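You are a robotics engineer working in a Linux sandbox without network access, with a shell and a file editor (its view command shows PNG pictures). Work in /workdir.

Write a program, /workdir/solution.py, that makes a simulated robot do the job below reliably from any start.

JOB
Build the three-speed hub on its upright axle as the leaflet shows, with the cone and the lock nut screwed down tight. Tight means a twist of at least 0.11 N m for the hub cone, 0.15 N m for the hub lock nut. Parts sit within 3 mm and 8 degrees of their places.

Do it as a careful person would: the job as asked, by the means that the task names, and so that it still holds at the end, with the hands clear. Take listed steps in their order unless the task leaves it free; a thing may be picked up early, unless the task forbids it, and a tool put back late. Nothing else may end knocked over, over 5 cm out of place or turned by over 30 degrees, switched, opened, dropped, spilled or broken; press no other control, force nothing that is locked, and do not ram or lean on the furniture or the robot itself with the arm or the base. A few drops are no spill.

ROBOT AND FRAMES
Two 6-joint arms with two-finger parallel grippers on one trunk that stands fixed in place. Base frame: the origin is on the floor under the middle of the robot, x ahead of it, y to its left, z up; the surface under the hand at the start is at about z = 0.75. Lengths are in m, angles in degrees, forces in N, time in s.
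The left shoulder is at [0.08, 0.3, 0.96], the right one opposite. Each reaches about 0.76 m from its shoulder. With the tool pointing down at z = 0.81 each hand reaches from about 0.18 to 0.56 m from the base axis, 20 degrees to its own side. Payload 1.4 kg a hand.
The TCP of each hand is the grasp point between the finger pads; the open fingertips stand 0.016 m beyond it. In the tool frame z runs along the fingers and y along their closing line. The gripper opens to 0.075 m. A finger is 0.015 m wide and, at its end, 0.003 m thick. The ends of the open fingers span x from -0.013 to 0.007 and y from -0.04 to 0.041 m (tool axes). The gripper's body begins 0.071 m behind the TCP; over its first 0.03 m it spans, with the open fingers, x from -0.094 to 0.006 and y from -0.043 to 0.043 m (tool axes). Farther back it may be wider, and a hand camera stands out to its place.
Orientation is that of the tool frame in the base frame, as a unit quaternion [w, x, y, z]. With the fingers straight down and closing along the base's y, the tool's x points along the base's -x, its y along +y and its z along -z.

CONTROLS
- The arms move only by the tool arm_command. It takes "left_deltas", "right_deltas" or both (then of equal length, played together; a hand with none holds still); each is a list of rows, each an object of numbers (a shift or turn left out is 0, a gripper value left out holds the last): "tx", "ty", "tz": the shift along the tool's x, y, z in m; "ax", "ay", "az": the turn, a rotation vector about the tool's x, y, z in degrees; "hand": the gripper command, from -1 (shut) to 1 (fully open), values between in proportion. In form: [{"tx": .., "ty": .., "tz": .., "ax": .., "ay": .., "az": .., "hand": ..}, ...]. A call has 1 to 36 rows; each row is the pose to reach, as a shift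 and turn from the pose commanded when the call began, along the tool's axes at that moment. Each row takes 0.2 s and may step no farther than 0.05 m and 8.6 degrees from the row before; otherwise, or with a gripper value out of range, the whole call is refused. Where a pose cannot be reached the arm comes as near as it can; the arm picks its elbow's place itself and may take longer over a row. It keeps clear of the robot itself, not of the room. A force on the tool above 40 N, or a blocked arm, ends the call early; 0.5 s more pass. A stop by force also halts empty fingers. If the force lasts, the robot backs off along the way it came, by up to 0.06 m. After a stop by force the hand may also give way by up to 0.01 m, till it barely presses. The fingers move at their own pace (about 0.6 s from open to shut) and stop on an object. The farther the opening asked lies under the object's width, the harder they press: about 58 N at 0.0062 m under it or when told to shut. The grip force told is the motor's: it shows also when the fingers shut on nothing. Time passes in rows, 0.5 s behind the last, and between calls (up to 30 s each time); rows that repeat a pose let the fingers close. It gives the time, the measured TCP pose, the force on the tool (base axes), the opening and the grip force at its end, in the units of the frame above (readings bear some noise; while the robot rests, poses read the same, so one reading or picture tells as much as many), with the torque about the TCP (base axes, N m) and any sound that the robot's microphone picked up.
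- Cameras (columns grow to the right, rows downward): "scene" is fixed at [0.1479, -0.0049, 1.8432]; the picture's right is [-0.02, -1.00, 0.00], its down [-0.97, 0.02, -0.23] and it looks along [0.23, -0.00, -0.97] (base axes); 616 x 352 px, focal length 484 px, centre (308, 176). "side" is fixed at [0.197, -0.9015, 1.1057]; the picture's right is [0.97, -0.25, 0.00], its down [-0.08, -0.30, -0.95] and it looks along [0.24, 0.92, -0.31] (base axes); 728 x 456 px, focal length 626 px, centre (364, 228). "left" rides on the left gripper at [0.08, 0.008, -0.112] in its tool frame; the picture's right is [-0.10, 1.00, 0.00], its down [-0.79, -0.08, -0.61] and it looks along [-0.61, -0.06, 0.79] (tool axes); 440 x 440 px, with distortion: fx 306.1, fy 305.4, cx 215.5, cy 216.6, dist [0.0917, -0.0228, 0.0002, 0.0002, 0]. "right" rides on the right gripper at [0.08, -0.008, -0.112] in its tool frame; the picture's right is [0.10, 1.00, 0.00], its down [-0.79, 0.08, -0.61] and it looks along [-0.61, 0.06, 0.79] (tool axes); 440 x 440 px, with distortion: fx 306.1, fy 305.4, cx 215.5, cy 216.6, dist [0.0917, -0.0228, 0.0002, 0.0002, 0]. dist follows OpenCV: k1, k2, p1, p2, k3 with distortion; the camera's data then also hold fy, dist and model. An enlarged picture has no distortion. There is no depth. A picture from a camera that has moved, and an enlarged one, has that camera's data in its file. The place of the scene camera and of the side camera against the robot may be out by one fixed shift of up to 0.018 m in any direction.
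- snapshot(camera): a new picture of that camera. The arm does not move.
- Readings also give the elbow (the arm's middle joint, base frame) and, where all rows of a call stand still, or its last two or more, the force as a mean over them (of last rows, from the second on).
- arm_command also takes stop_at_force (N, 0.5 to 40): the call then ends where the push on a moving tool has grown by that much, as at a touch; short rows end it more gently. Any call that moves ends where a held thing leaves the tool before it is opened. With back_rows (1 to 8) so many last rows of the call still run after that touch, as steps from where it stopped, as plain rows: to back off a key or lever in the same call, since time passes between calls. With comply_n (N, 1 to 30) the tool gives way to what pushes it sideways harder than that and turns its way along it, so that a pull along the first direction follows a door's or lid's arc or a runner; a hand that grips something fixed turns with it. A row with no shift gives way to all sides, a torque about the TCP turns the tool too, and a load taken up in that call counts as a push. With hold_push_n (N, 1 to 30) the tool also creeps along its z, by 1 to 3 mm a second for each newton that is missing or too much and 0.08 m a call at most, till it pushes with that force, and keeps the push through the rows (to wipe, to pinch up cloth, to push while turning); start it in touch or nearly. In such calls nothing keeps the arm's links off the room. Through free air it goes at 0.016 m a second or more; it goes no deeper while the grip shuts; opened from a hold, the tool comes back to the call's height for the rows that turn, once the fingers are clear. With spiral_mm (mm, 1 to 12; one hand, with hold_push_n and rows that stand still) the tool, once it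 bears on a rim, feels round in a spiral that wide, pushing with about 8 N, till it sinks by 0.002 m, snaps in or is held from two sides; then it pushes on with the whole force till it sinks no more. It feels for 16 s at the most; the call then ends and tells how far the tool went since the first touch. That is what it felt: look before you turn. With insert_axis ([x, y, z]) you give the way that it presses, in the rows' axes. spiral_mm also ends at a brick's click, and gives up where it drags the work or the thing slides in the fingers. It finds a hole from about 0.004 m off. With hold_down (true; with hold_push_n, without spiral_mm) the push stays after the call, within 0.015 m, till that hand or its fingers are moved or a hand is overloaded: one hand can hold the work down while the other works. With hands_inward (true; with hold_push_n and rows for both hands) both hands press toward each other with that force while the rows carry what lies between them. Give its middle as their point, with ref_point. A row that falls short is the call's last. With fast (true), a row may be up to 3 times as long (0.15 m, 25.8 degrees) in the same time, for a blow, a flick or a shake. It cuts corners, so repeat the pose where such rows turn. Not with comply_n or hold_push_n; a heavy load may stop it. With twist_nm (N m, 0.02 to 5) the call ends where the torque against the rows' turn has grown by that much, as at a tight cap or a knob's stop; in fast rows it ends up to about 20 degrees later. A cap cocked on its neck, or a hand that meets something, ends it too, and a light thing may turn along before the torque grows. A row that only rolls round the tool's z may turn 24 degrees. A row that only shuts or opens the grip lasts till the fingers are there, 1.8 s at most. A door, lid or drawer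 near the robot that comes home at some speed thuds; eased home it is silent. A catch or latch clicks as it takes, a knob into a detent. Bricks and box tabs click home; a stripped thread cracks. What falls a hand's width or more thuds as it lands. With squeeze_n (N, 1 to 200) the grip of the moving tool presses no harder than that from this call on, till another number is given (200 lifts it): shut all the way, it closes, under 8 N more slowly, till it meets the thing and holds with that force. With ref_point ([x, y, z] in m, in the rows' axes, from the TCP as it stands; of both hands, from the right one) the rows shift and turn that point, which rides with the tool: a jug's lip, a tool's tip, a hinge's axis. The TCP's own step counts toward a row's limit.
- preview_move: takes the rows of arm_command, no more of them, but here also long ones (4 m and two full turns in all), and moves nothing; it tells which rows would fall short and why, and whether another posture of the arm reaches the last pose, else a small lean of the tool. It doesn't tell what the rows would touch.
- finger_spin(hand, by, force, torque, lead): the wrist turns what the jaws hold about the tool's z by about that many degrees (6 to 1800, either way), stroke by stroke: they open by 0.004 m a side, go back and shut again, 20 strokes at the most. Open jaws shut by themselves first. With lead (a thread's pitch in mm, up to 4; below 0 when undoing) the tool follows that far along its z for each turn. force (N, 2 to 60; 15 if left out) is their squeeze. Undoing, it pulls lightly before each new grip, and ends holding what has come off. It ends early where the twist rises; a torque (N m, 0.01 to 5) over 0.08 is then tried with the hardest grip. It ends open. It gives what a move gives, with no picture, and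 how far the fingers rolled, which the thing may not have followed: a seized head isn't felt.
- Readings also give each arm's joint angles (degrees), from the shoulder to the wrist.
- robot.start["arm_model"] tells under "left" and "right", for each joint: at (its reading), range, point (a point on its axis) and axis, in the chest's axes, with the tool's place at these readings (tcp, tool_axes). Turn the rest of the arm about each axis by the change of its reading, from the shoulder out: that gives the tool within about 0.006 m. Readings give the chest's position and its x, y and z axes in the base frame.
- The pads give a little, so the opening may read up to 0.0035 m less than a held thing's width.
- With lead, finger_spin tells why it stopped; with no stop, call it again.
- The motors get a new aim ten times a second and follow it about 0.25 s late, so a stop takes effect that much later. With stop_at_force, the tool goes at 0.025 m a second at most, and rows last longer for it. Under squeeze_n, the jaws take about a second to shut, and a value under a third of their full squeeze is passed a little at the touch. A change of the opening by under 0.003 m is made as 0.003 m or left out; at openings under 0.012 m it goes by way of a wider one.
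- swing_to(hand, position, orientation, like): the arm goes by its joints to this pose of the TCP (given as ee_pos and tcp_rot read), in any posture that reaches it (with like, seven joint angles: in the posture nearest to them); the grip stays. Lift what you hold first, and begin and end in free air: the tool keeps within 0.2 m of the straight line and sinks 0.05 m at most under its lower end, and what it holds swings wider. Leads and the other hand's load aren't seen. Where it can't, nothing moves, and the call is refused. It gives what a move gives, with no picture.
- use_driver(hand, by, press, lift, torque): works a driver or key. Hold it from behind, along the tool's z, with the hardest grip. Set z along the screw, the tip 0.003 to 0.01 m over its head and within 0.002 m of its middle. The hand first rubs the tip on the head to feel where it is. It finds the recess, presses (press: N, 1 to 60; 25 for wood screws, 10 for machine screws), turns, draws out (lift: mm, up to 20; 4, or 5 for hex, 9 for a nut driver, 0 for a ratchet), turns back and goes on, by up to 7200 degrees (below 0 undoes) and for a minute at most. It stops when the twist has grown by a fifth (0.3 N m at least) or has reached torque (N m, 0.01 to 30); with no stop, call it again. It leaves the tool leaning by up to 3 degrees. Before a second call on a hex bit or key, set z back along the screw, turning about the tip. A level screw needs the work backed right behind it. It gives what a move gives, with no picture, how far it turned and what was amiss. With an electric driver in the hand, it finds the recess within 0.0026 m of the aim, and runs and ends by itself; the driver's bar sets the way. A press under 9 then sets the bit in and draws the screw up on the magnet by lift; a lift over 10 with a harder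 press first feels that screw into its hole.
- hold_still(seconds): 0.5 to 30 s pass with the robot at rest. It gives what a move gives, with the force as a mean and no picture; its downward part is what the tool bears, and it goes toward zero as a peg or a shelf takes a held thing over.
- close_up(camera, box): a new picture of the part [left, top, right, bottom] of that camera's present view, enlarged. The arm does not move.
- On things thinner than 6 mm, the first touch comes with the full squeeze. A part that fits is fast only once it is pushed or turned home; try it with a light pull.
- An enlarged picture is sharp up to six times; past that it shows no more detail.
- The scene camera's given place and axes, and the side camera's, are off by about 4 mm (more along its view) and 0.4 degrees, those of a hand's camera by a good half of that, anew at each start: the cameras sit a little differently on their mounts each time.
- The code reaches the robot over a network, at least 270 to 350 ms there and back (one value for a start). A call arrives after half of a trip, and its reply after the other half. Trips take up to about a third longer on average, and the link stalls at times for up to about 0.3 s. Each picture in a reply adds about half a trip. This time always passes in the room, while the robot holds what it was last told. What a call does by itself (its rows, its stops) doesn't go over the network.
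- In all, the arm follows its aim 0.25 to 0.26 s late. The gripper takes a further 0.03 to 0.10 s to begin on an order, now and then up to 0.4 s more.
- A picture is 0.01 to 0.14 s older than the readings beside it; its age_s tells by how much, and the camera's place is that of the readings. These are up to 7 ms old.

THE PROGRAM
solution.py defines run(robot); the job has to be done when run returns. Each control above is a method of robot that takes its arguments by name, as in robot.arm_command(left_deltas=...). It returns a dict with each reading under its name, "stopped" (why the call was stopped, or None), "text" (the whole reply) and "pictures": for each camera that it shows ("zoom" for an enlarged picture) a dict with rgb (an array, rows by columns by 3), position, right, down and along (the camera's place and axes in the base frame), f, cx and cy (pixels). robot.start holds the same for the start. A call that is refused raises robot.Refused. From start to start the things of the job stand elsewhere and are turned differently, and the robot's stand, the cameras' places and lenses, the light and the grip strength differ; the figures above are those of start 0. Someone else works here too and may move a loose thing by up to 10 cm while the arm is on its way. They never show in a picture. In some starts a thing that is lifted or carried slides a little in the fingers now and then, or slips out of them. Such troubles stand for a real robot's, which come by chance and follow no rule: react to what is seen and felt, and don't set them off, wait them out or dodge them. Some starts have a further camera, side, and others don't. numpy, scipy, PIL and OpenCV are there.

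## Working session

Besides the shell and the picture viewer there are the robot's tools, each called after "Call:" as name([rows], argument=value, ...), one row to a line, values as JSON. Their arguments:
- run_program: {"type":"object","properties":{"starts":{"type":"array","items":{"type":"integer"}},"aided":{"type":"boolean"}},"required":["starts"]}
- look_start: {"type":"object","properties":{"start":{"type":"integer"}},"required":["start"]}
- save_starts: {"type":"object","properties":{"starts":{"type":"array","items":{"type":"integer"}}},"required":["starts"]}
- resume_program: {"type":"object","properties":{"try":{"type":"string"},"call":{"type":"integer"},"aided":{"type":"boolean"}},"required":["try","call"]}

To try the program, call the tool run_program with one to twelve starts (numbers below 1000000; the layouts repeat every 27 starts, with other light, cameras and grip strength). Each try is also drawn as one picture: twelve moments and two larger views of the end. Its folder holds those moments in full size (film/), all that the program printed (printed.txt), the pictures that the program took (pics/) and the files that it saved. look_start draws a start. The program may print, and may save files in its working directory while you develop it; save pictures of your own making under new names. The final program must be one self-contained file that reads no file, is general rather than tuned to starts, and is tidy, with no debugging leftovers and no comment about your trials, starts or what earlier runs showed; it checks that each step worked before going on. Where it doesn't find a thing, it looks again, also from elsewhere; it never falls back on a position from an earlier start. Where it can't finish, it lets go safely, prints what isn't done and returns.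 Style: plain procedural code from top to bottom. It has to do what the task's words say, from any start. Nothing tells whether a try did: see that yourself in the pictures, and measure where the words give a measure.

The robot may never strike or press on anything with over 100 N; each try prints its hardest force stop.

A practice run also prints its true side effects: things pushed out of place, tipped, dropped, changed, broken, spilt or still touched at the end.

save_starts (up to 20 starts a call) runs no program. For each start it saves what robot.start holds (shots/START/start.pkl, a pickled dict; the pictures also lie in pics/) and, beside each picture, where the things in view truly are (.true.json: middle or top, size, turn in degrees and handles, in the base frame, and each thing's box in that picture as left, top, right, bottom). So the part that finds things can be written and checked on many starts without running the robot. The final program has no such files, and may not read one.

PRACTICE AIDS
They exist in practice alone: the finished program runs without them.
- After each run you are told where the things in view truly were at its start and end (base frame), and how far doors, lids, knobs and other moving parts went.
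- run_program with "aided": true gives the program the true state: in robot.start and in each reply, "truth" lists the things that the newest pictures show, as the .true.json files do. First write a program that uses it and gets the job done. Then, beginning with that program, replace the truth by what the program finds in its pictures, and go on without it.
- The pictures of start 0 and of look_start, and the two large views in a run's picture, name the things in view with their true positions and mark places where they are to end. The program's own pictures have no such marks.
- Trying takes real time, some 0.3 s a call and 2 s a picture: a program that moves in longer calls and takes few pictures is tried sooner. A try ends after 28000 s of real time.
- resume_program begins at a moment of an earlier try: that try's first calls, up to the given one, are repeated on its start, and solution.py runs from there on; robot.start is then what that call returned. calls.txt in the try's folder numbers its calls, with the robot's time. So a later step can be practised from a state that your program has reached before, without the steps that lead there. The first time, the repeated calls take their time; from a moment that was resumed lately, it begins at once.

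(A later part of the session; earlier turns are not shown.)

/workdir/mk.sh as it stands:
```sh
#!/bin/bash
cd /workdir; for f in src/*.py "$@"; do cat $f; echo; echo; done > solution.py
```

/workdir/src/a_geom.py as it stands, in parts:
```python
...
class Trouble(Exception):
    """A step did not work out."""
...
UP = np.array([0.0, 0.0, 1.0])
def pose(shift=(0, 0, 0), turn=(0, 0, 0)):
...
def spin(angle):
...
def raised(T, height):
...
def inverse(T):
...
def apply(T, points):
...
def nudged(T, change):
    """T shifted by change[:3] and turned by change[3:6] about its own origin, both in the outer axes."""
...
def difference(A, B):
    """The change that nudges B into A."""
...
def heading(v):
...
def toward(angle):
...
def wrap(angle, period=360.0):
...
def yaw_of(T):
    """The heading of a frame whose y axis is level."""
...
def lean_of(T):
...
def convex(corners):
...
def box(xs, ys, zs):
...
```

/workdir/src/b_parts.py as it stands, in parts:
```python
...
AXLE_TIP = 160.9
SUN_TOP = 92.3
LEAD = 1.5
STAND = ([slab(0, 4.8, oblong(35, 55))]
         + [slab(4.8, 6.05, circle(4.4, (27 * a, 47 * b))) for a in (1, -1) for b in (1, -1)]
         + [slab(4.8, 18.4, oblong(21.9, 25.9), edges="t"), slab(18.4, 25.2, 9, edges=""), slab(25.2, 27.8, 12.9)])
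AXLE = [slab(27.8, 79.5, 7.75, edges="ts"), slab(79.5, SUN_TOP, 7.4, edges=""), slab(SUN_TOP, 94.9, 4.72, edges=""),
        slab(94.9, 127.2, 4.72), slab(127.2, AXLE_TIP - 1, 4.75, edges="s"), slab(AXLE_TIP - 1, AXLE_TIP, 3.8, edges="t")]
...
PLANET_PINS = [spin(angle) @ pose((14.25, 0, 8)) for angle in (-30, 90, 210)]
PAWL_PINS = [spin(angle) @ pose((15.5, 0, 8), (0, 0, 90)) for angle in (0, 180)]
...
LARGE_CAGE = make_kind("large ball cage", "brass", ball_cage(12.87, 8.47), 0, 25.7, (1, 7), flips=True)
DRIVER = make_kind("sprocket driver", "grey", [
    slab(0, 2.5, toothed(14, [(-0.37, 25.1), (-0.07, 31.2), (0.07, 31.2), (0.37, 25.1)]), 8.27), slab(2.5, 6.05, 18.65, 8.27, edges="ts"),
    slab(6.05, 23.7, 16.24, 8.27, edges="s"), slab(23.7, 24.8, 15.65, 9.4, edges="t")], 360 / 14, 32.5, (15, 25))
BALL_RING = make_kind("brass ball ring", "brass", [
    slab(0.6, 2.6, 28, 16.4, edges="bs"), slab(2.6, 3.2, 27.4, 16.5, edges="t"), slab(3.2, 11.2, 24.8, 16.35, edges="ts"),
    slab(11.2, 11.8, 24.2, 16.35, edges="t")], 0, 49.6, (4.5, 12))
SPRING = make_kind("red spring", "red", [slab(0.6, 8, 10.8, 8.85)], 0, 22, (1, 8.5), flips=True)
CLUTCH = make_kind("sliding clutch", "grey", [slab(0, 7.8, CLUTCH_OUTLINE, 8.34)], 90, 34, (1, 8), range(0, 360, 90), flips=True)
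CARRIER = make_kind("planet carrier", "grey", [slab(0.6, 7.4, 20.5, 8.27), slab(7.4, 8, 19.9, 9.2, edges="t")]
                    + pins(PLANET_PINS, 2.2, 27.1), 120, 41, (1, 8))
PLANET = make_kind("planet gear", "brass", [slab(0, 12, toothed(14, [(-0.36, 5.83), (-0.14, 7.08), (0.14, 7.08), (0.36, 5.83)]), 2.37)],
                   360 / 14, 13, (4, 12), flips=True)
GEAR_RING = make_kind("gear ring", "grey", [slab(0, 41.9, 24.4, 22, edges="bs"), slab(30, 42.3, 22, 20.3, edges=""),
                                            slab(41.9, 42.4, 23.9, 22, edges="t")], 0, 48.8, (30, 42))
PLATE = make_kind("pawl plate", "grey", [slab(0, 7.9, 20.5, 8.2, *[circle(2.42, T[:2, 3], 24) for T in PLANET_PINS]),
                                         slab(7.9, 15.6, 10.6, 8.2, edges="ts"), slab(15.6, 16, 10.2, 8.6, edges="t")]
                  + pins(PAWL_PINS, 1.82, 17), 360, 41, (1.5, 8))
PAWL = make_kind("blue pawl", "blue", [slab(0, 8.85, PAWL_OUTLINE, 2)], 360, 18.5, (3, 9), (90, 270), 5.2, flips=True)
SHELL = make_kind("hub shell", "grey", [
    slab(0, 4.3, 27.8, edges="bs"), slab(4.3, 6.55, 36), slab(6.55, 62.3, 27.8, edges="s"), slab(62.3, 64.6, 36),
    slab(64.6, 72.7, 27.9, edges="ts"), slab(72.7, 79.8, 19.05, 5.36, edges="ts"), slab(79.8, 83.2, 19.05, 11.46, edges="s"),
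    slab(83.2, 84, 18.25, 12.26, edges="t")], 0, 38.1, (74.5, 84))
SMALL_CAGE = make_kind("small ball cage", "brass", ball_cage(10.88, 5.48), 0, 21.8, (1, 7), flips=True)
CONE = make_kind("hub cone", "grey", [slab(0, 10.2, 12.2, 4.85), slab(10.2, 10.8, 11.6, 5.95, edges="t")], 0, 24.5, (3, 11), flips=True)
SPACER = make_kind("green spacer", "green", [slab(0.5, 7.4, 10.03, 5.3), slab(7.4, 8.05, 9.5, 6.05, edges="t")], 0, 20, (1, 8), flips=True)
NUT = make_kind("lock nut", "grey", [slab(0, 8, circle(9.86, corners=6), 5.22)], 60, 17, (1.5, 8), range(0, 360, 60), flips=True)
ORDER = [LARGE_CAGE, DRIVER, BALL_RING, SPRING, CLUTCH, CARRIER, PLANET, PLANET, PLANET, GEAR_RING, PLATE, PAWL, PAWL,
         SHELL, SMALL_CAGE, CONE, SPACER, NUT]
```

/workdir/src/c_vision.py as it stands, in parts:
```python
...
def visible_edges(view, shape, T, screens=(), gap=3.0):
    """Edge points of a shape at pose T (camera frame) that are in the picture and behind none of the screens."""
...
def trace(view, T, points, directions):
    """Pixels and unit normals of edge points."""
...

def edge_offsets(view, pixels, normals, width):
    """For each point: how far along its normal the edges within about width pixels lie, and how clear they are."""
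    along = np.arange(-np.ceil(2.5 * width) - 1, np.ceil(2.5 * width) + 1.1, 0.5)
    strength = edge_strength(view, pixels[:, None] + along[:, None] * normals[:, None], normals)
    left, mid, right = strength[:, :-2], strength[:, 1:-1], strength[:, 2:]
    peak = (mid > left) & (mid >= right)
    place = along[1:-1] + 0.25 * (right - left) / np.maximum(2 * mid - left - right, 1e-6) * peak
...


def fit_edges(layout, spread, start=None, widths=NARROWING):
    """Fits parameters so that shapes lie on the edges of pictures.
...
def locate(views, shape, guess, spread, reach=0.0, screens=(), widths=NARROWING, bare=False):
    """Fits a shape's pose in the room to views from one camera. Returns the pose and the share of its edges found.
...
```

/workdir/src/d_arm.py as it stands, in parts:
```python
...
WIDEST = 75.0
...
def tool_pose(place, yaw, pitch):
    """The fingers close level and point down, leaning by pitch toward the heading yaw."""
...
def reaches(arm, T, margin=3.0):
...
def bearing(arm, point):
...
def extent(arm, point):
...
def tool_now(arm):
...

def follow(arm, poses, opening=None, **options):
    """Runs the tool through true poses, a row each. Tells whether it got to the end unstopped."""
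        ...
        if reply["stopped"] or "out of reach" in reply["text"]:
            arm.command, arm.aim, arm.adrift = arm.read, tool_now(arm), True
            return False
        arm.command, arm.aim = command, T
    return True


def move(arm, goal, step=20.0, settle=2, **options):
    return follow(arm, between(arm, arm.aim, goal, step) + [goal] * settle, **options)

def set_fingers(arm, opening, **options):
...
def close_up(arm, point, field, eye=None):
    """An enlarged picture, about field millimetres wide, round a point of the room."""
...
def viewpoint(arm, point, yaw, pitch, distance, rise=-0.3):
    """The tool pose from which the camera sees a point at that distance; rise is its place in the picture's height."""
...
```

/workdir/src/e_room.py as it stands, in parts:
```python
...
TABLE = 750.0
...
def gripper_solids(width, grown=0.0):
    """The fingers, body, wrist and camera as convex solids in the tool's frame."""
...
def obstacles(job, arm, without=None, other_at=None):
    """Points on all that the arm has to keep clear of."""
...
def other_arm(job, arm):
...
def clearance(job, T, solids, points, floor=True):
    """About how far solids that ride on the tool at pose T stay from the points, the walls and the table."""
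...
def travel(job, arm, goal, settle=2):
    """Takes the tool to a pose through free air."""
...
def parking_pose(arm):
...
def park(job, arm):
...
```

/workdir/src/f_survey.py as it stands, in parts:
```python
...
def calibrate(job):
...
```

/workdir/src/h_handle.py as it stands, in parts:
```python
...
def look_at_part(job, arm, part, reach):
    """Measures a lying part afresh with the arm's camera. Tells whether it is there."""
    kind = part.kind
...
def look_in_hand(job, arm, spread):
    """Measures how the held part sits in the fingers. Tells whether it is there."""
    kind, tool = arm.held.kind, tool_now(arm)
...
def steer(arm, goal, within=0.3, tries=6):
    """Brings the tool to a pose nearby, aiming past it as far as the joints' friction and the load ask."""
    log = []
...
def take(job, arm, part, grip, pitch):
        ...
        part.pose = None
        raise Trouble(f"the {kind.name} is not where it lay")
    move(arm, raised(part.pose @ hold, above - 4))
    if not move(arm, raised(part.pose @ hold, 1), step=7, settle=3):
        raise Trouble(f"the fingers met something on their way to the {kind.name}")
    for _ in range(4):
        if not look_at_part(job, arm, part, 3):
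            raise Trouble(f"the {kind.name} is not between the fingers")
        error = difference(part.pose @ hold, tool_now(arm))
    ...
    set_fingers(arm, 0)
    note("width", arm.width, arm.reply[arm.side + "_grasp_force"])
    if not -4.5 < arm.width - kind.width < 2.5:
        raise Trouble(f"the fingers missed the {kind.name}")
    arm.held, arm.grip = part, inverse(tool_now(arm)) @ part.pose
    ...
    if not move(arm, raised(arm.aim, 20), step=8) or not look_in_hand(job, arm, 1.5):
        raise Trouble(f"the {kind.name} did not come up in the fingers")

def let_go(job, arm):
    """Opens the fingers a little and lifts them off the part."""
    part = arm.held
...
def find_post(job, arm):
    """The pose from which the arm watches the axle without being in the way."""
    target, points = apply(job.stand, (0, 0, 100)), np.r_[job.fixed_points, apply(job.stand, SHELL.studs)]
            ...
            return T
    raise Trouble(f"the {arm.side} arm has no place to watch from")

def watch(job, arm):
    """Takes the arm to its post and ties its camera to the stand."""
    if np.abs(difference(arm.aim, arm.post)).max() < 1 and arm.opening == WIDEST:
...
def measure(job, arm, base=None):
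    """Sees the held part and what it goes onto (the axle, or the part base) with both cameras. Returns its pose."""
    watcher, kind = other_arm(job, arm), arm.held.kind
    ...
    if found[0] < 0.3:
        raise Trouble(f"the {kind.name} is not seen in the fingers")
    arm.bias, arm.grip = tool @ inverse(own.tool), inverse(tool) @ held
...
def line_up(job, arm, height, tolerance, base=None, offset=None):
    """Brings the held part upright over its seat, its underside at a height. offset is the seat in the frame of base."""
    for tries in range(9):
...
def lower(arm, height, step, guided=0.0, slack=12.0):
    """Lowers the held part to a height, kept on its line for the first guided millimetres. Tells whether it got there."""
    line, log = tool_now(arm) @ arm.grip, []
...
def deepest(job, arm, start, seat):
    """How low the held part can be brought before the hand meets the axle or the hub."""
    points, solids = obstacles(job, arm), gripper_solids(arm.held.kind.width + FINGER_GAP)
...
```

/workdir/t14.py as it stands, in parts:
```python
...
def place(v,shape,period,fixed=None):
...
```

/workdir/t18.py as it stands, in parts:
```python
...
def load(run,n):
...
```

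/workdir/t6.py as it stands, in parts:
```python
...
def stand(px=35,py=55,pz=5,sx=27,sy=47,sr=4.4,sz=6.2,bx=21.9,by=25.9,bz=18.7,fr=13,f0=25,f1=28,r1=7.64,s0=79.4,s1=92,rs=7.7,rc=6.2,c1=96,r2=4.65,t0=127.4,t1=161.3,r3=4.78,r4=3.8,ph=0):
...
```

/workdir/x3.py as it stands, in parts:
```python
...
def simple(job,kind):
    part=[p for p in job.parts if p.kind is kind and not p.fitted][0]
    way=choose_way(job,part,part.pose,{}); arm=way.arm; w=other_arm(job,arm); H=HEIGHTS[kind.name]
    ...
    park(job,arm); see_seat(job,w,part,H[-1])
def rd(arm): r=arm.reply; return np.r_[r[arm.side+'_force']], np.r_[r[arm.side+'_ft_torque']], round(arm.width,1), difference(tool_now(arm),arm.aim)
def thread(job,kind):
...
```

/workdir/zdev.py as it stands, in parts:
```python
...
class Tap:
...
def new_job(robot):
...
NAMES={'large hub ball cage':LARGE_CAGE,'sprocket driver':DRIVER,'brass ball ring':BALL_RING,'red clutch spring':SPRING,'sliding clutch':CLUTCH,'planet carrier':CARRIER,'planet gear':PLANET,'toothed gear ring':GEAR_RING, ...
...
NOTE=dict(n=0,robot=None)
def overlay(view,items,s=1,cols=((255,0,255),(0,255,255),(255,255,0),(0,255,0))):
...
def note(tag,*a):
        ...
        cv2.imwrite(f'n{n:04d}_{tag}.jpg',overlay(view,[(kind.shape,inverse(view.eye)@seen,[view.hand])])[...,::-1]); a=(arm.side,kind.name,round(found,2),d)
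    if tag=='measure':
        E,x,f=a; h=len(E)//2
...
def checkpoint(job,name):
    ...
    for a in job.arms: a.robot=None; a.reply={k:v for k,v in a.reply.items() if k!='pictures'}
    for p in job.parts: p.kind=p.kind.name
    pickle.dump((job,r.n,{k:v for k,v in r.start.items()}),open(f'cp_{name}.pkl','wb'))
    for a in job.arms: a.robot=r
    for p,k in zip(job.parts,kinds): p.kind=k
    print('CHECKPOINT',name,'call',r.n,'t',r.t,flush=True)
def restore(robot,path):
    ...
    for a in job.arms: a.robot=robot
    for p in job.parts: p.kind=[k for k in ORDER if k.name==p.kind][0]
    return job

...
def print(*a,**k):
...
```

View /workdir/tmp/a.png

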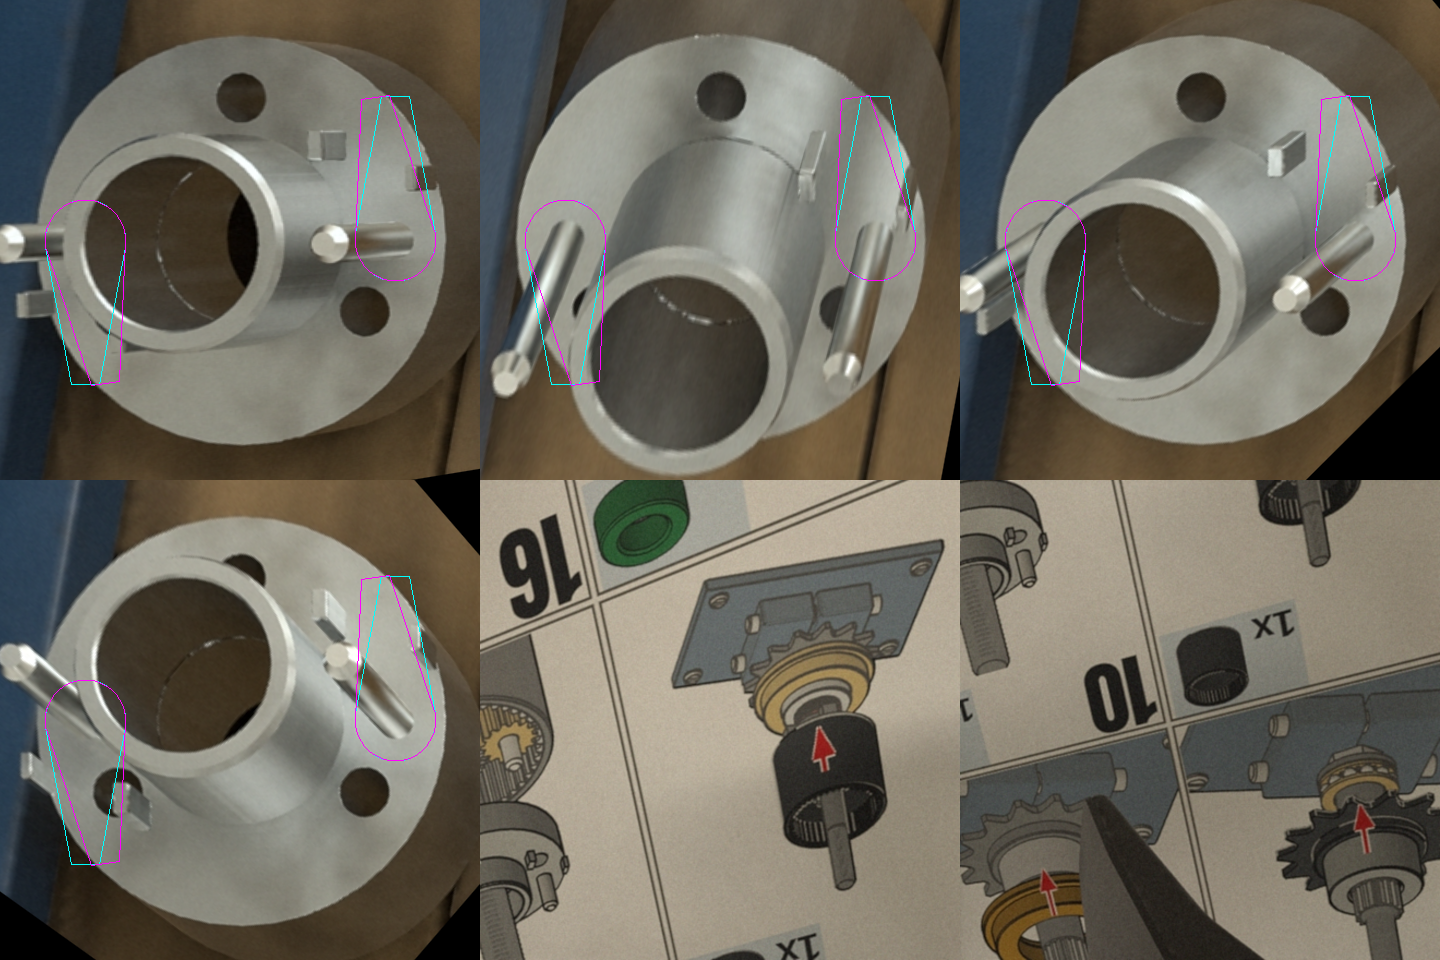

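```bash
cd /workdir && cp src/h_handle.py tmp/h_old.py && cat > src/h_plan.py <<'EOF'
# ---------------------------------------------------------------- choosing how to hold a part

FINGER_GAP = 4.0
PITCHES = (0, 10, 20, 25, 30, 35, 40, 45, 50)
TIP, SUN = (AXLE_TIP, 1.6), (SUN_TOP, 0.9)
# For each kind: the heights of its underside at which it has to be lined up, each with the millimetres allowed; its seat's height.
GATES = {LARGE_CAGE.name: (TIP, SUN), DRIVER.name: (TIP, SUN), BALL_RING.name: ((AXLE_TIP, 4), (56, 0.6)), SPRING.name: (TIP, SUN),
         CLUTCH.name: (TIP, SUN), CARRIER.name: (TIP, SUN), PLANET.name: ((99, 0.5),), GEAR_RING.name: ((AXLE_TIP, 4), (92, 0.7)),
         PLATE.name: (TIP, (99, 0.5)), PAWL.name: ((109, 0.5),), SHELL.name: ((AXLE_TIP, 4), (92, 0.7)),
         SMALL_CAGE.name: ((AXLE_TIP, 0.7),), CONE.name: ((AXLE_TIP, 0.6),), SPACER.name: ((AXLE_TIP, 0.7),), NUT.name: ((AXLE_TIP, 0.6),)}
SEATS = {LARGE_CAGE.name: 28.4, DRIVER.name: 31, BALL_RING.name: 37, SPRING.name: 56, CLUTCH.name: 64, CARRIER.name: 72, PLANET.name: 80,
         GEAR_RING.name: 49, PLATE.name: 92, PAWL.name: 100, SHELL.name: 40, SMALL_CAGE.name: 120, CONE.name: 127, SPACER.name: 138,
         NUT.name: 146}
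# Parts that go onto pins: the kind that carries the pins, and the seats in its frame.
PINNED = {PLANET.name: (CARRIER, PLANET_PINS), PAWL.name: (PLATE, [T @ spin(6) for T in PAWL_PINS]),
          PLATE.name: (CARRIER, [spin(angle) @ pose((0, 0, 20)) for angle in (0, 120, 240)])}


def fitted(job, kind):
    return [part for part in job.parts if part.kind is kind and part.fitted]


def free_pins(job, kind):
    """The part whose pins take this kind, and the free seats on it."""
    if kind.name not in PINNED:
        return None, []
    base, seats = PINNED[kind.name]
    return fitted(job, base)[0], [seat for seat in seats if not any(part.seat is seat for part in fitted(job, kind))]


def hold_of(kind, grip, pitch):
    """The tool's pose in a part's frame: the pads' lowest corner at the foot of the band, the part amid the pads."""
    low, high = kind.band
    slope, height = np.tan(np.radians(max(pitch, 1))), min(5, (high - low) / 2 + 1)
    front = min(height / slope, 13 * np.cos(np.radians(pitch)) + (height - 13 * np.sin(np.radians(pitch))) * np.tan(np.radians(30 - pitch)))
    T = tool_pose((0, 0, 0), grip, pitch)
    return pose((kind.middle, 0, low) - toward(grip) * (front - height * slope) / 2 - apply(T, (6, 0, 15))) @ T


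def line_of_sight(arm):
    eye = arm.stated_mount[:3, 3]
    return convex(np.r_[box(*[(-3, 3)] * 3) + eye, box(*[(-5, 5)] * 3) + 0.3 * eye + (0, 0, 6)])


def best_grips(job, arm, part, at, pitch, grips):
    """The grips by which the arm can take a part that lies at a pose, the most natural first, with their costs."""
    points = obstacles(job, arm, part, parking_pose(other_arm(job, arm)))
    solids = gripper_solids(part.kind.width + 2 * FINGER_GAP) + (line_of_sight(arm),)
    turns = {grip: abs(wrap(heading(at[:, 0]) + grip - bearing(arm, at[:3, 3]))) for grip in grips}
    found = []
    for grip in sorted((grip for grip in grips if turns[grip] < 115), key=turns.get):
        T = at @ hold_of(part.kind, grip, pitch)
        if all(reaches(arm, raised(T, height)) for height in (0, 40)):
            gap = min(clearance(job, raised(T, height), solids, points, floor=False) for height in (0, 15, 40))
            if gap > 2.5:
                found.append((turns[grip] / 40 + max(0, 10 - gap) / 3, grip))
    return sorted(found)


def over_seat(job, kind, yaw, grip, height):
    """A part's pose at a height over its seat, when the hand holds it by grip and heads along yaw. Pins are on the near side."""
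    T = spin(yaw - grip)
    if kind is PAWL:
        T = T @ inverse(PINNED[kind.name][1][0])
        T = pose(-T[:3, 3]) @ spin(yaw - grip)
    if kind is PLANET:
        T = pose(-np.hypot(*PLANET_PINS[0][:2, 3]) * toward(yaw)) @ T
    return pose((*job.stand[:2, 3], TABLE + height - T[2, 3])) @ T


def base_turn(job, kind, yaw, grip):
    """The least turn of the pins' bearer that brings a free seat under a part brought along yaw, and that seat."""
    base, seats = free_pins(job, kind)
    T = inverse(job.stand) @ over_seat(job, kind, yaw, grip, 0)
    places = [inverse(job.stand) @ base.pose @ seat for seat in seats]
    turns = [wrap(heading(T[:, 3]) - heading(place[:, 3]) if kind is PLANET else heading(T[:, 0]) - heading(place[:, 0])) for place in places]
    best = int(np.argmin(np.abs(turns)))
    return turns[best], seats[best]


def best_berths(job, arm, kind, pitch):
    """The headings along which the arm can bring a part to its seat, the best watched first, with their costs."""
    watcher, gates = other_arm(job, arm), GATES[kind.name]
    points, solids = obstacles(job, arm, None, watcher.post), gripper_solids(kind.width + 2 * FINGER_GAP)
    natural, found = bearing(arm, job.stand[:3, 3]), []
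    for yaw in natural + np.arange(-50, 51, 10):
        poses = [over_seat(job, kind, yaw, 90, z) @ hold_of(kind, 90, pitch) for z in (gates[0][0] + 14, max(gates[-1][0] - 5, SEATS[kind.name]))]
        if all(reaches(arm, T) for T in poses) and min(clearance(job, T, solids, points) for T in poses) > (-3 if kind.name in PINNED else 0):
            found.append((abs(abs(yaw - yaw_of(watcher.post)) - 55) / 20 + abs(yaw - natural) / 40, yaw))
    return sorted(found)


def choose_way(job, part, at, berths):
    """The cheapest way to take a part from a pose straight to its seat, or None."""
    kind, ways = part.kind, []
    liked = 42 if SEATS[kind.name] < 45 and kind is not SHELL else 30
    for arm in job.arms:
        for pitch in sorted(PITCHES, key=lambda pitch: abs(pitch - liked)):
            if (arm.side, pitch) not in berths:
                berths[arm.side, pitch] = best_berths(job, arm, kind, pitch)
            least = abs(pitch - liked) / 8 + extent(arm, at[:3, 3]) / 400
            if not berths[arm.side, pitch] or any(way.cost < least + berths[arm.side, pitch][0][0] for way in ways):
                continue
            for grip_cost, grip in best_grips(job, arm, part, at, pitch, [90] if kind is PAWL else kind.grips):
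                for berth_cost, yaw in berths[arm.side, pitch]:
                    turn = abs(base_turn(job, kind, yaw, grip)[0]) if kind.name in PINNED else 0
                    cost = least + grip_cost + berth_cost + (1.5 + turn / 120 if turn > 6 else 0)
                    ways.append(SimpleNamespace(cost=cost, arm=arm, pitch=pitch, grip=grip, yaw=yaw))
    return min(ways, key=lambda way: way.cost, default=None)


def free_spots(job, part):
    """Places on the table to put a part down between two grips, the roomiest and nearest to the robot's middle first."""
    points = obstacles(job, job.arms[0], part, pose((0, 0, 3000)))[:, :2]
    spots = [np.array([x, y]) for x in range(300, 481, 20) for y in job.stand[1, 3] + np.arange(-240, 241, 20)]
    rooms = [np.linalg.norm(points - spot, axis=1).min() - part.kind.radius for spot in spots]
    chosen = []
    for _, k in sorted((np.hypot(spot[0] - 380, spot[1]) / 5 - min(room, 70), k) for k, (spot, room) in enumerate(zip(spots, rooms)) if room > 25):
        if all(np.linalg.norm(spots[k] - other) > 70 for other in chosen):
            chosen.append(spots[k])
    return chosen[:8]


def choose_relay(job, part, berths):
    """A way to put a part down where it can be taken anew for its seat, or None."""
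    kind = part.kind
    picks = [(cost + abs(pitch - 20) / 15 + extent(arm, part.pose[:3, 3]) / 400, arm, pitch, grip) for arm in job.arms for pitch in PITCHES
             for cost, grip in best_grips(job, arm, part, part.pose, pitch, kind.grips)[:2]]
    for spot in free_spots(job, part):
        hopeless = set()
        for _, arm, pitch, grip in sorted(picks, key=lambda pick: pick[0])[:8]:
            for turn in (0, 30, -30, 60, -60, 90, -90):
                yaw = round((bearing(arm, spot) + turn - grip) / 15) * 15
                at, key = pose((*spot, TABLE), (0, 0, yaw)) @ pose((-kind.middle, 0, 0)), yaw % 360 if kind is PAWL else 0
                if key not in hopeless and best_grips(job, arm, part, at, pitch, [grip]):
                    if choose_way(job, part, at, berths):
                        return SimpleNamespace(arm=arm, pitch=pitch, grip=grip, at=at)
                    hopeless.add(key)
    return None


def swing_range(job, arm, part, pitch):
    """The widest run of headings along which the arm can hold a part that sits on the axle, with the other arm parked."""
    points, solids = obstacles(job, arm, part, parking_pose(other_arm(job, arm))), gripper_solids(part.kind.width + 2 * FINGER_GAP)
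    points = points[(np.linalg.norm(points[:, :2] - part.pose[:2, 3], axis=1) > 40) | (points[:, 2] > TABLE + AXLE_TIP - 3)]
    natural, ends = bearing(arm, part.pose[:3, 3]), []
    for sense in (-1, 1):
        angle = 0
        while abs(angle) <= 75:
            T = pose(part.pose[:3, 3]) @ hold_of(part.kind, natural + angle, pitch)
            if not (reaches(arm, T, 5) and reaches(arm, raised(T, 14), 1)) or clearance(job, T, solids, points) < 4:
                break
            angle += 5 * sense
        ends.append(natural + angle - 5 * sense)
    return ends


def choose_swing(job, part):
    """The arm, the pitch and the headings for turning a part on the axle."""
    options = [(arm, pitch, *swing_range(job, arm, part, pitch)) for arm in job.arms for pitch in (25, 30, 35, 40, 45)]
    arm, pitch, low, high = max(options, key=lambda option: min(option[3] - option[2], 130) - option[1] / 2)
    if high - low < 30:
        raise Trouble(f"no arm can turn the {part.kind.name}")
    return SimpleNamespace(arm=arm, pitch=pitch, low=low, high=high)
EOF
cat > src/i_handle.py <<'EOF'
# ---------------------------------------------------------------- taking a part and letting it go

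def screens_near(job, point, *without):
    """The things round a point that may hide it, as (shape, pose); the stand comes last."""
    things = [(part.kind.shape, part.pose) for part in job.parts
              if part.pose is not None and all(part is not other for other in without + tuple(arm.held for arm in job.arms))]
    return [(shape, T) for shape, T in things if np.linalg.norm(T[:2, 3] - point[:2]) < 130] + [(STAND + AXLE, job.stand)]


def look_at_part(job, arm, part, reach):
    """Measures a lying part afresh with the arm's camera. Tells whether it is there."""
    kind = part.kind
    middle = apply(part.pose, (kind.middle, 0, kind.height / 2))
    view = close_up(arm, middle, np.hypot(2 * kind.radius, kind.height) + 2 * reach + 8)
    spread = (reach, reach, 1, 0.3, 0.3, 5 if kind.period else 0.01)
    seen, found = locate([view], kind.shape, part.pose, spread, reach, screens_near(job, middle, part))
    note("look", arm, view, kind, seen, found, difference(seen, part.pose))
    if found > 0.38:
        part.pose = pose(seen[:3, 3], (0, 0, heading(seen[:, 0])))
    return found > 0.38


def look_in_hand(job, arm):
    """Measures how the held part sits in the fingers."""
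    kind = arm.held.kind
    view = close_up(arm, apply(tool_now(arm) @ arm.grip, (kind.middle, 0, kind.height / 2)), np.hypot(2 * kind.radius, kind.height) + 18)
    spread = np.array([2, 2, 2, 4, 4, 4 if kind.period else 0.01])
    seen, found = locate([view], kind.shape, view.tool @ arm.grip, spread, 5)
    note("hand", arm, view, kind, seen, found, difference(seen, view.tool @ arm.grip))
    if found < 0.35:
        raise Trouble(f"the {kind.name} does not sit right in the fingers")
    arm.grip = inverse(view.tool) @ seen


def steer(arm, goal, within, tries=3):
    """Brings the tool to a pose nearby, aiming past it as far as the joints' friction and the load ask."""
    log = []
    for k in range(tries):
        error = difference(goal, tool_now(arm))
        log.append(error[:3])
        turned = np.abs(error[3:]).max() > 0.6
        if np.hypot(*error[:2]) < within and abs(error[2]) < 1 and not turned:
            break
        if not move(arm, nudged(arm.aim, error * np.repeat((1, turned), 3)), step=4, settle=0):
            raise Trouble(f"the {arm.side} hand met something")
    note("steer", *np.round(log, 1), np.round(difference(goal, tool_now(arm)), 1))


def take(job, arm, part, grip, pitch):
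    """Picks a part up from the table."""
    kind, hold = part.kind, hold_of(part.kind, grip, pitch)
    above = kind.height - kind.band[0] + 12
    make_room(job, arm, raised(part.pose @ hold, above))
    set_fingers(arm, kind.width + 2 * FINGER_GAP, squeeze_n=200)
    travel(job, arm, raised(part.pose @ hold, above))
    if not look_at_part(job, arm, part, 7):
        lose(part)
        raise Trouble(f"the {kind.name} is not where it lay")
    steer(arm, raised(part.pose @ hold, above - 5), 1.5, 2)
    if not move(arm, raised(arm.aim, 6 - above), step=7, settle=0):
        raise Trouble(f"the fingers met something on their way to the {kind.name}")
    for _ in range(3):
        steer(arm, part.pose @ hold, 0.9)
        if not look_at_part(job, arm, part, 3):
            lose(part)
            raise Trouble(f"the {kind.name} is not between the fingers")
        if (np.abs(difference(part.pose @ hold, tool_now(arm))[:3]) < 1.3).all():
            break
    set_fingers(arm, 0)
    note("width", arm.width, arm.reply[arm.side + "_grasp_force"])
    if not -4.5 < arm.width - kind.width < 2.5:
        lose(part)
        raise Trouble(f"the fingers missed the {kind.name}")
    arm.held, arm.grip, arm.bias = part, inverse(tool_now(arm)) @ part.pose, np.eye(4)
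    arm.grip[1, 3] = inverse(hold)[1, 3]
    if not move(arm, raised(arm.aim, 24), step=8, settle=1):
        raise Trouble(f"the {kind.name} did not come up")
    look_in_hand(job, arm)


def held_pose(arm):
    return arm.bias @ tool_now(arm) @ arm.grip


def held_height(arm):
    return held_pose(arm)[2, 3] - TABLE


def ease(arm):
    """Takes back what the tool is aimed below its place, so that it does not spring down when it comes free."""
    pressed = tool_now(arm)[2, 3] - arm.aim[2, 3]
    if pressed > 4:
        move(arm, raised(arm.aim, pressed - 2), settle=0)


def let_go(arm):
    """Opens the fingers a little and lifts them off the part."""
    ease(arm)
    part = arm.held
    part.pose, arm.held = held_pose(arm), None
    set_fingers(arm, part.kind.width + 2 * FINGER_GAP)
    move(arm, raised(tool_now(arm), part.kind.height - part.kind.band[0] + 12), step=8, settle=0)


def lower(arm, height, step, guided=0.0):
    """Lowers the held part to a height, kept on its line for the first guided millimetres. Tells whether it got there."""
    line, log = held_pose(arm), []
    slack = 12.0 - max(0, tool_now(arm)[2, 3] - arm.aim[2, 3])
    while (left := held_height(arm) - height) > 0.7 and slack > 0:
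        off = (line - held_pose(arm))[:3, 3]
        down = np.clip(left, 2, step)
        if not move(arm, nudged(arm.aim, np.r_[0.7 * off[:2] * (off[2] < guided), -down, 0, 0, 0]), step=6, settle=0):
            return False
        slack = min(12.0, slack - down + left - (held_height(arm) - height))
        log.append(np.r_[-(line - held_pose(arm))[:2, 3], held_height(arm), arm.reply[arm.side + "_force"][2]])
    note("lower", height, *np.round(log, 1))
    return left <= 0.7


def wiggle(arm, radius, twist=0.0):
    """Draws the aim once round a small circle, twisting to and fro, so that a part that bears on a rim finds its way in."""
    middle, angles = arm.aim, np.arange(0, 450, 45)
    sizes = np.minimum(np.minimum(np.arange(1, 11), np.arange(10, 0, -1)) / 2, 1)
    follow(arm, [nudged(middle, size * np.r_[radius * toward(angle), 0, 0, twist * np.sin(np.radians(2 * angle))])
                 for angle, size in zip(angles, sizes)] + [middle])
    note("wiggle", radius, held_height(arm), arm.reply[arm.side + "_force"])


def work_down(arm, height, step, guided=0.0, near=0.0):
    """Lowers the held part to a height, or to within near of it, wiggling it where it catches. Tells whether it got there."""
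    wiggles = 0
    while not lower(arm, height, step, guided) and held_height(arm) > height + near:
        caught = held_height(arm)
        while held_height(arm) > caught - 1.5:
            if wiggles == 4:
                return False
            wiggles += 1
            wiggle(arm, 1.5 + 1.5 * wiggles, 1.5 * wiggles if arm.held.kind in (PLATE, GEAR_RING, PLANET, CARRIER, CLUTCH) else 0)
        guided = 0
    return True


def put_down(job, arm, at):
    """Sets the held part down on the table."""
    part = arm.held
    make_room(job, arm, raised(at, 25) @ inverse(arm.grip))
    travel(job, arm, raised(at, 25) @ inverse(arm.grip))
    arm.bias = np.eye(4)
    lower(arm, -3, 7)
    let_go(arm)
    part.pose = pose((*part.pose[:2, 3], TABLE), (0, 0, heading(part.pose[:, 0])))
    if not look_at_part(job, arm, part, 6):
        lose(part)


# ---------------------------------------------------------------- lining a part up, with the other hand's camera watching

def find_post(job, arm):
    """The pose from which the arm watches the axle without being in the way."""
    target, points = apply(job.stand, (0, 0, 100)), np.r_[job.fixed_points, apply(job.stand, SHELL.studs)]
    options = [(abs(turn) / 12 + abs(pitch - 32) / 10 + abs(distance - 400) / 35, bearing(arm, target) + turn, pitch, distance)
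               for turn in range(-30, 31, 6) for pitch in (26, 32, 38, 44) for distance in (350, 375, 400, 430)]
    for _, yaw, pitch, distance in sorted(options):
        T = viewpoint(arm, target, yaw, pitch, distance, np.tan(np.radians(52.5 - pitch - 34)))
        if reaches(arm, T, 5) and clearance(job, T, gripper_solids(WIDEST), points) > 15:
            return T
    raise Trouble(f"the {arm.side} arm has no place to watch from")


def make_room(job, arm, goal):
    """Parks the other arm unless it stands at its post and this arm's goal is well away from there."""
    other = other_arm(job, arm)
    if not at_post(other) or arm.outward * (goal[1, 3] - other.aim[1, 3]) < 200:
        park(job, other)


def at_post(arm):
    return arm.post is not None and np.abs(difference(arm.aim, arm.post)).max() < 1


def watch(job, arm):
    """Takes the arm to its post and ties its camera to the stand."""
    if at_post(arm) and arm.opening == WIDEST:
        return
    if arm.adrift:
        park(job, arm)
    travel(job, arm, arm.post, settle=1)
    set_fingers(arm, WIDEST)
    view, worker = close_up(arm, apply(job.stand, (0, 0, 60)), 220), other_arm(job, arm)
    screens = screens_near(job, job.stand[:3, 3])[:-1] + [(gripper_solids(worker.width, 0.8), tool_now(worker))]
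    seen, found = locate([view], STAND + AXLE, job.stand, (2, 2, 2, 0.2, 0.2, 0.2), 4, screens, (1.5, 0.7, 0.4))
    note("anchor", arm, view, SimpleNamespace(shape=STAND + AXLE, name="stand"), seen, found, difference(seen, job.stand))
    arm.bias = job.stand @ inverse(seen) if found > 0.4 else np.eye(4)


def set_pose(job, part, T):
    """Gives a part of the hub a new pose; what sits on its pins goes along."""
    for other in job.parts:
        if other.fitted and other.base is part:
            set_pose(job, other, T @ inverse(part.pose) @ other.pose)
    part.pose = T


def measure(job, arm, base=None):
    """Sees the held part and what it goes onto (the axle, or the part base) with both cameras. Returns its pose."""
    watcher, kind = other_arm(job, arm), arm.held.kind
    focus = apply(tool_now(arm) @ arm.grip, (kind.middle, 0, kind.height / 2 - 6))
    field = max(2 * kind.radius + 18, kind.height + 32, 0 if base is None else 56)
    own, other = close_up(arm, focus, field), close_up(watcher, focus, field + 20)
    screens = screens_near(job, focus, base)[:-1]

    def unpack(x):
        tool = pose(x[6:9]) @ arm.bias @ own.tool
        return tool, nudged(tool @ arm.grip, x[:6]), job.stand if base is None else nudged(base.pose, x[12:])

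    def layout(x):
        tool, held, target = unpack(x)
        entries = []
        for view, eye in ((own, tool @ arm.mount), (other, pose(x[9:12]) @ watcher.bias @ other.eye)):
            back = inverse(eye)
            shapes = [(kind.shape, back @ held), (AXLE, back @ job.stand)] + ([] if base is None else [(base.kind.shape, back @ target)])
            covers = [(shape, back @ T) for shape, T in screens] + [view.hand] + ([] if view is own else [(own.hand[0], back @ tool)])
            entries += [(view, shape, T, covers + shapes[:k] + shapes[k + 1:]) for k, (shape, T) in enumerate(shapes)]
        return entries

    spread = np.r_[0.6, 0.6, 0.6, 1.5, 1.5, 1.5 if kind.period else 0.01, 1, 1, 1, 0.4, 0.4, 0.4, [] if base is None else (0.5, 0.5, 0.3, 0.3, 0.3, 2)]
    x, _, found = fit_edges(layout, spread)
    tool, held, target = unpack(x)
    note("measure", layout(x), x, np.array(found))
    if found[0] < 0.3:
        raise Trouble(f"the {kind.name} is not seen in the fingers")
    arm.bias, arm.grip = tool @ inverse(own.tool), inverse(tool) @ held
    if base is not None:
        set_pose(job, base, target)
    return held


def line_up(job, arm, height, tolerance):
    """Brings the held part upright over its seat, its underside at a height."""
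    part = arm.held
    base = part.base if height < AXLE_TIP else None
    for tries in range(9):
        held = measure(job, arm, base)
        seat = job.stand if part.base is None else part.base.pose @ part.seat
        goal = pose((*seat[:2, 3], TABLE + height), (0, 0, heading((seat if part.kind in (PLATE, PAWL) else held)[:, 0])))
        error = difference(goal, held)
        note("line up", error)
        if np.hypot(*error[:2]) < tolerance * (1 + tries / 8) and abs(error[2]) < max(2, tolerance) and np.abs(error[3:]).max() < 1.2 * (1 + tries / 8):
            return
        steer(arm, nudged(held_pose(arm), error) @ inverse(arm.grip) - (arm.bias @ tool_now(arm) - tool_now(arm)), tolerance * 0.7)
    raise Trouble(f"the {part.kind.name} can't be lined up")


def deepest(job, arm):
    """How low the held part can be brought before the hand meets the axle or the hub."""
    kind, height = arm.held.kind, held_height(arm)
    points, solids = obstacles(job, arm), gripper_solids(kind.width + FINGER_GAP)
    tool = raised(arm.bias @ tool_now(arm), -height)
    least = min(2.0, clearance(job, raised(tool, height), solids, points) - 0.5)
    while height > SEATS[kind.name] and clearance(job, raised(tool, height - 1), solids, points) > least:
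        height -= 1
    return max(height, SEATS[kind.name] + 4 * (kind is SMALL_CAGE))


def bring_home(job, arm):
    """Takes the held part from over the axle or its pin down to its seat, or as near to it as the hand can go."""
    kind = arm.held.kind
    for gate, tolerance in GATES[kind.name]:
        if held_height(arm) > gate + 20:
            work_down(arm, gate + 7, 35, near=3)
        for _ in range(4):
            line_up(job, arm, gate + 3.5, tolerance)
            if work_down(arm, max(gate - 5, deepest(job, arm)), 3, 4):
                break
            move(arm, raised(tool_now(arm), 9), step=6, settle=0)
        else:
            raise Trouble(f"the {kind.name} does not go on")
    if kind in (CONE, NUT):
        lower(arm, SEATS[kind.name], 7)
    else:
        work_down(arm, deepest(job, arm), 10, near=2)


def look_at_hub(job, arm, part, rise=2.0, twist=5.0):
    """Measures a part on the hub against the axle, searching within rise and twist. Returns the share of its edges found."""
    kind, other = part.kind, other_arm(job, arm)
    focus = apply(part.pose, (kind.middle, 0, kind.height / 2 + 8))
    view = close_up(arm, focus, max(2 * kind.radius, kind.height + 2 * rise) + 40)
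    screens = screens_near(job, focus, part)[:-1] + [(gripper_solids(other.width, 0.8), tool_now(other))]
    spread = np.r_[0.4, 0.4, 2, 1, 1, 4 if kind.period else 0.01, np.full(3, 0.4 if at_post(arm) else 1.5)]

    def layout(x, start):
        back = inverse(pose(x[6:]) @ arm.bias @ view.eye)
        shapes = [(kind.shape, back @ nudged(start, x[:6])), (AXLE, back @ job.stand)]
        covers = [(shape, back @ T) for shape, T in screens] + [view.hand]
        return [(view, shape, T, covers + [shapes[1 - k]]) for k, (shape, T) in enumerate(shapes)]

    twist = min(twist, kind.period / 2)
    starts = [raised(part.pose, z) @ spin(turn) for z in np.arange(-(rise // 1.5), rise // 1.5 + 1) * 1.5
              for turn in np.arange(-(twist // 5), twist // 5 + 1) * 5]
    starts = sorted(starts, key=lambda start: -edge_score(*layout(np.zeros(9), start)[0]))[:2]
    fits = [(start, *fit_edges(lambda x: layout(x, start), spread)) for start in starts]
    start, x, _, found = max(fits, key=lambda fit: fit[3][0])
    note("hub", layout(x, start), kind.name, np.r_[difference(nudged(start, x[:6]), job.stand)[:3], lean_of(nudged(start, x[:6])), heading(nudged(start, x[:6])[:, 0])], x[6:], np.array(found))
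    if found[0] > 0.35:
        arm.bias = arm.bias if at_post(arm) else pose(x[6:]) @ arm.bias
        set_pose(job, part, nudged(start, x[:6]))
    return found[0]


# ---------------------------------------------------------------- turning things about the axle

def grip_pose(arm, part, yaw, pitch):
    return inverse(arm.bias) @ pose(part.pose[:3, 3]) @ hold_of(part.kind, yaw, pitch)


def swing(arm, part, pitch, first, last, lead=0.0, **options):
    """Swings the hand about the axle from one heading to another, sinking by lead for each turn clockwise."""
    offset = arm.aim[:3, 3] - grip_pose(arm, part, first, pitch)[:3, 3]
    yaws = np.linspace(first, last, int(np.ceil(abs(last - first) / 7.5)) + 1)[1:]
    return follow(arm, [pose(offset * (0, 0, 1) + UP * lead * (yaw - first) / 360) @ grip_pose(arm, part, yaw, pitch) for yaw in yaws], **options)


def straddle(job, way, part, yaw):
    """Brings the open fingers down on both sides of a part that sits on the axle."""
    arm, kind = way.arm, part.kind
    park(job, other_arm(job, arm))
    set_fingers(arm, kind.width + 2 * FINGER_GAP)
    arm.bias = np.eye(4)
    above = min(kind.height - kind.band[0] + 8, 14)
    travel(job, arm, raised(grip_pose(arm, part, yaw, way.pitch), above))
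    look_at_hub(job, arm, part)
    steer(arm, raised(grip_pose(arm, part, yaw, way.pitch), above - 4), 1.5, 2)
    move(arm, raised(arm.aim, 5 - above), step=5, settle=0)


def stroke(job, way, part, first, last, squeeze, lead=0.0, **options):
    """Grips a part on the axle, turns it, and lets it go. Returns the twist felt at the end."""
    arm, kind = way.arm, part.kind
    steer(arm, grip_pose(arm, part, first, way.pitch), 1.5)
    set_fingers(arm, 0, squeeze_n=squeeze)
    note("grip", arm.width, arm.reply[arm.side + "_grasp_force"], arm.reply[arm.side + "_ft_torque"])
    if not -4.5 < arm.width - kind.width < 3.5:
        raise Trouble(f"the fingers missed the {kind.name}")
    start = yaw_of(tool_now(arm))
    swing(arm, part, way.pitch, first, last, lead, **options)
    turned, twist = wrap(yaw_of(tool_now(arm)) - start), arm.reply[arm.side + "_ft_torque"][2]
    note("stroke", turned, arm.reply[arm.side + "_ft_torque"], arm.reply[arm.side + "_force"], arm.width, difference(tool_now(arm), arm.aim), arm.reply["stopped"])
    set_fingers(arm, kind.width + 2 * FINGER_GAP)
    set_pose(job, part, raised(part.pose, lead * turned / 360) @ spin(turned))
    return twist


def leave_hub(job, arm):
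    move(arm, raised(arm.aim, 16), step=8, settle=0)
    park(job, arm)


def turn_on_axle(job, part, angle):
    """Turns the carrier or the pawl plate by its rim."""
    way, goal = choose_swing(job, part), heading(part.pose[:, 0]) + angle
    at = None
    for _ in range(8):
        left = wrap(goal - heading(part.pose[:, 0]))
        if abs(left) < 5:
            break
        middle, half = (way.low + way.high) / 2, np.clip(left, way.low - way.high, way.high - way.low) / 2
        if at is None:
            straddle(job, way, part, middle - half)
        else:
            swing(way.arm, part, way.pitch, at, middle - half)
        stroke(job, way, part, middle - half, middle + half, 15)
        at = middle + half
        look_at_hub(job, way.arm, part, 0, 10)
    leave_hub(job, way.arm)


def screw_down(job, part, torque):
    """Screws the cone or the nut down, stroke by stroke, until it holds against the torque."""
    way, kind = choose_swing(job, part), part.kind
    note("swing", way.arm.side, way.pitch, way.low, way.high)
    at, tight = None, 0
    for _ in range(int(9 * 360 / (way.high - way.low))):
        first = way.high - ((way.high - heading(part.pose[:, 0])) % 60 if kind is NUT else 0)
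        last = first - 60 * ((first - way.low) // 60) if kind is NUT and first - way.low >= 60 else way.low
        if at is None:
            straddle(job, way, part, first)
        else:
            swing(way.arm, part, way.pitch, at, first)
            look_at_hub(job, way.arm, part, 1.5, 30)
        twist = stroke(job, way, part, first, last, 16, LEAD, twist_nm=torque)
        at = yaw_of(way.arm.aim)
        tight = tight + 1 if twist > torque * 0.8 else 0
        if tight == 2:
            break
    leave_hub(job, way.arm)
EOF
rm src/h_handle.py
python - <<'EOF'
s=open('/workdir/src/c_vision.py').read()
s=s.replace('''def edge_offsets(''','''def edge_score(view, shape, T, screens=()):
    """0 to 1: how well a shape at pose T (camera frame) lies near edges."""
    points, directions = visible_edges(view, shape, T, screens, 6)
    if len(points) < 5:
        return 0.0
    return edge_offsets(view, *trace(view, T, points, directions), max(1.0, 0.6 * view.f / T[2, 3]))[1].mean()


def edge_offsets(''')
open('/workdir/src/c_vision.py','w').write(s)
s=open('/workdir/src/d_arm.py').read()
s=s.replace('''            arm.command, arm.aim, arm.adrift = arm.read, tool_now(arm), True
            return False
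''','''            arm.command, arm.aim, arm.adrift = arm.read, tool_now(arm), True
            if arm.held and "left the tool" in (reply["stopped"] or ""):
                part, arm.held = arm.held, None
                part.pose = arm.aim @ arm.grip
                lose(part)
                raise Trouble(f"the {part.kind.name} slipped out of the fingers")
            return False
''')
s=s.replace('''def follow(''','''def lose(part):
    """Notes that a part is no longer where it was thought to be."""
    part.last_seen, part.pose, part.fitted = part.pose, None, False


def follow(''')
open('/workdir/src/d_arm.py','w').write(s)
s=open('/workdir/zdev.py').read()
s=s.replace("    if tag=='measure':","    if tag=='hub':\n        cv2.imwrite(f'n{n:04d}_{tag}.jpg',overlay(a[0][0][0],[q[1:] for q in a[0]])[...,::-1]); a=a[1:]\n    if tag=='measure':")
s=s.replace("    for p in job.parts: p.kind=p.kind.name\n","    for p in job.parts: p.kind=p.kind.name\n")
s=s.replace("if p.kind is kind","if p.kind is kind").replace("    for p in job.parts: p.kind=[k for k in ORDER if k.name==p.kind][0]\n","    for p in job.parts:\n        p.kind=[k for k in ORDER if k.name==p.kind][0]\n        if p.seat is not None: p.seat=min(PINNED[p.kind.name][1],key=lambda S:np.abs(S-p.seat).sum())\n")
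open('/workdir/zdev.py','w').write(s)
EOF
cat > src/k_main.py <<'EOF'
# ---------------------------------------------------------------- the job

def fit_part(job, part):
    """Takes a part from the table to its seat."""
    kind, berths = part.kind, {}
    way = choose_way(job, part, part.pose, berths)
    if way is None:
        relay = choose_relay(job, part, berths)
        if relay is None:
            raise Trouble(f"no hand can take the {kind.name}")
        note("RELAY", kind.name, relay.arm.side, relay.pitch, relay.grip, relay.at[:2, 3])
        take(job, relay.arm, part, relay.grip, relay.pitch)
        put_down(job, relay.arm, relay.at)
        return
    arm, watcher = way.arm, other_arm(job, way.arm)
    note("WAY", kind.name, arm.side, way.pitch, way.grip, way.yaw, way.cost)
    part.base, part.seat, yaw = free_pins(job, kind)[0], None, way.yaw
    if part.base is not None:
        turn, part.seat = base_turn(job, kind, yaw, way.grip)
        if abs(turn) > 6:
            turn_on_axle(job, part.base, turn)
        yaw -= base_turn(job, kind, yaw, way.grip)[0]
    take(job, arm, part, way.grip, way.pitch)
    watch(job, watcher)
    travel(job, arm, over_seat(job, kind, yaw, way.grip, GATES[kind.name][0][0] + 12) @ inverse(arm.grip))
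    look_in_hand(job, arm)
    bring_home(job, arm)
    let_go(arm)
    part.fitted = True
    if kind not in (CONE, NUT):
        part.pose = raised(part.pose, TABLE + SEATS[kind.name] - part.pose[2, 3])
    watch(job, arm)
    look_at_hub(job, watcher, part, 9, 25)
    look_at_hub(job, arm, part, 3, 5)
    if kind in (CONE, NUT):
        screw_down(job, part, 0.3)
EOF
cat > x5.py <<'EOF'
def truth_parts(job):
    T=pickle.load(open('/workdir/tmp/truth0.pkl','rb')); off=job.stand[:2,3]-(395.7,-54.5)
    for t in T:
        k=NAMES[t['name']]; P=pose((*np.multiply(t['centre'][:2],1000)+off,750),(0,0,t['yaw']+{PAWL.name:97,NUT.name:-20,DRIVER.name:-12.4,PLANET.name:8.7}.get(k.name,0)))@pose((-k.middle,0,0))
        P=pose({NUT.name:(-1,-4.7,0),CONE.name:(-7,-.5,0)}.get(k.name,(0,0,0)))@P
        job.parts.append(SimpleNamespace(kind=k,pose=P,fitted=False,base=None,seat=None,last_seen=P))
    job.walls+=[convex(box((0,1200),(job.stand[1,3]+480,1200),(0,2000))),convex(np.r_[box((578,),(-130,200),(750,)),box((713,),(-130,200),(1015,)),box((900,),(-130,200),(750,))])]
def go(job,first,last):
    for n,k in list(enumerate(ORDER))[first:last]:
        for attempt in range(3):
            part=[p for p in job.parts if p.kind is k and not p.fitted][0]
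            try: fit_part(job,part)
            except Trouble as t:
                print('TROUBLE',t)
                if part.pose is not None: raise
                arm=min(job.arms,key=lambda a:np.linalg.norm(a.aim[:3,3]-part.last_seen[:3,3]))
                set_fingers(arm,WIDEST); move(arm,raised(arm.aim,25)); part.pose=pose((*part.last_seen[:2,3],TABLE),(0,0,heading(part.last_seen[:,0])))
                if not look_at_part(job,arm,part,20): raise
            if part.fitted: break
        checkpoint(job,str(n+1))
RESUME=None
def run(robot):
    cv2.setNumThreads(1)
    robot=Tap(robot); NOTE['robot']=robot; t0=time.time()
    try:
        if RESUME: job=restore(robot,'/workdir/runs/%s/cp_%d.pkl'%RESUME[:2]); go(job,*RESUME[1:])
        else:
            job=new_job(robot); calibrate(job); truth_parts(job)
            for a in job.arms: a.post=find_post(job,a)
            checkpoint(job,'0'); go(job,0,6)
    except Exception: print(traceback.format_exc()[-700:])
    print('calls',robot.n,'wall',round(time.time()-t0),'in calls',round(robot.wall),'cpu',round(time.process_time()))
EOF
./mk.sh zdev.py x5.py; python -c "import solution"
```

```text
(no output)
```

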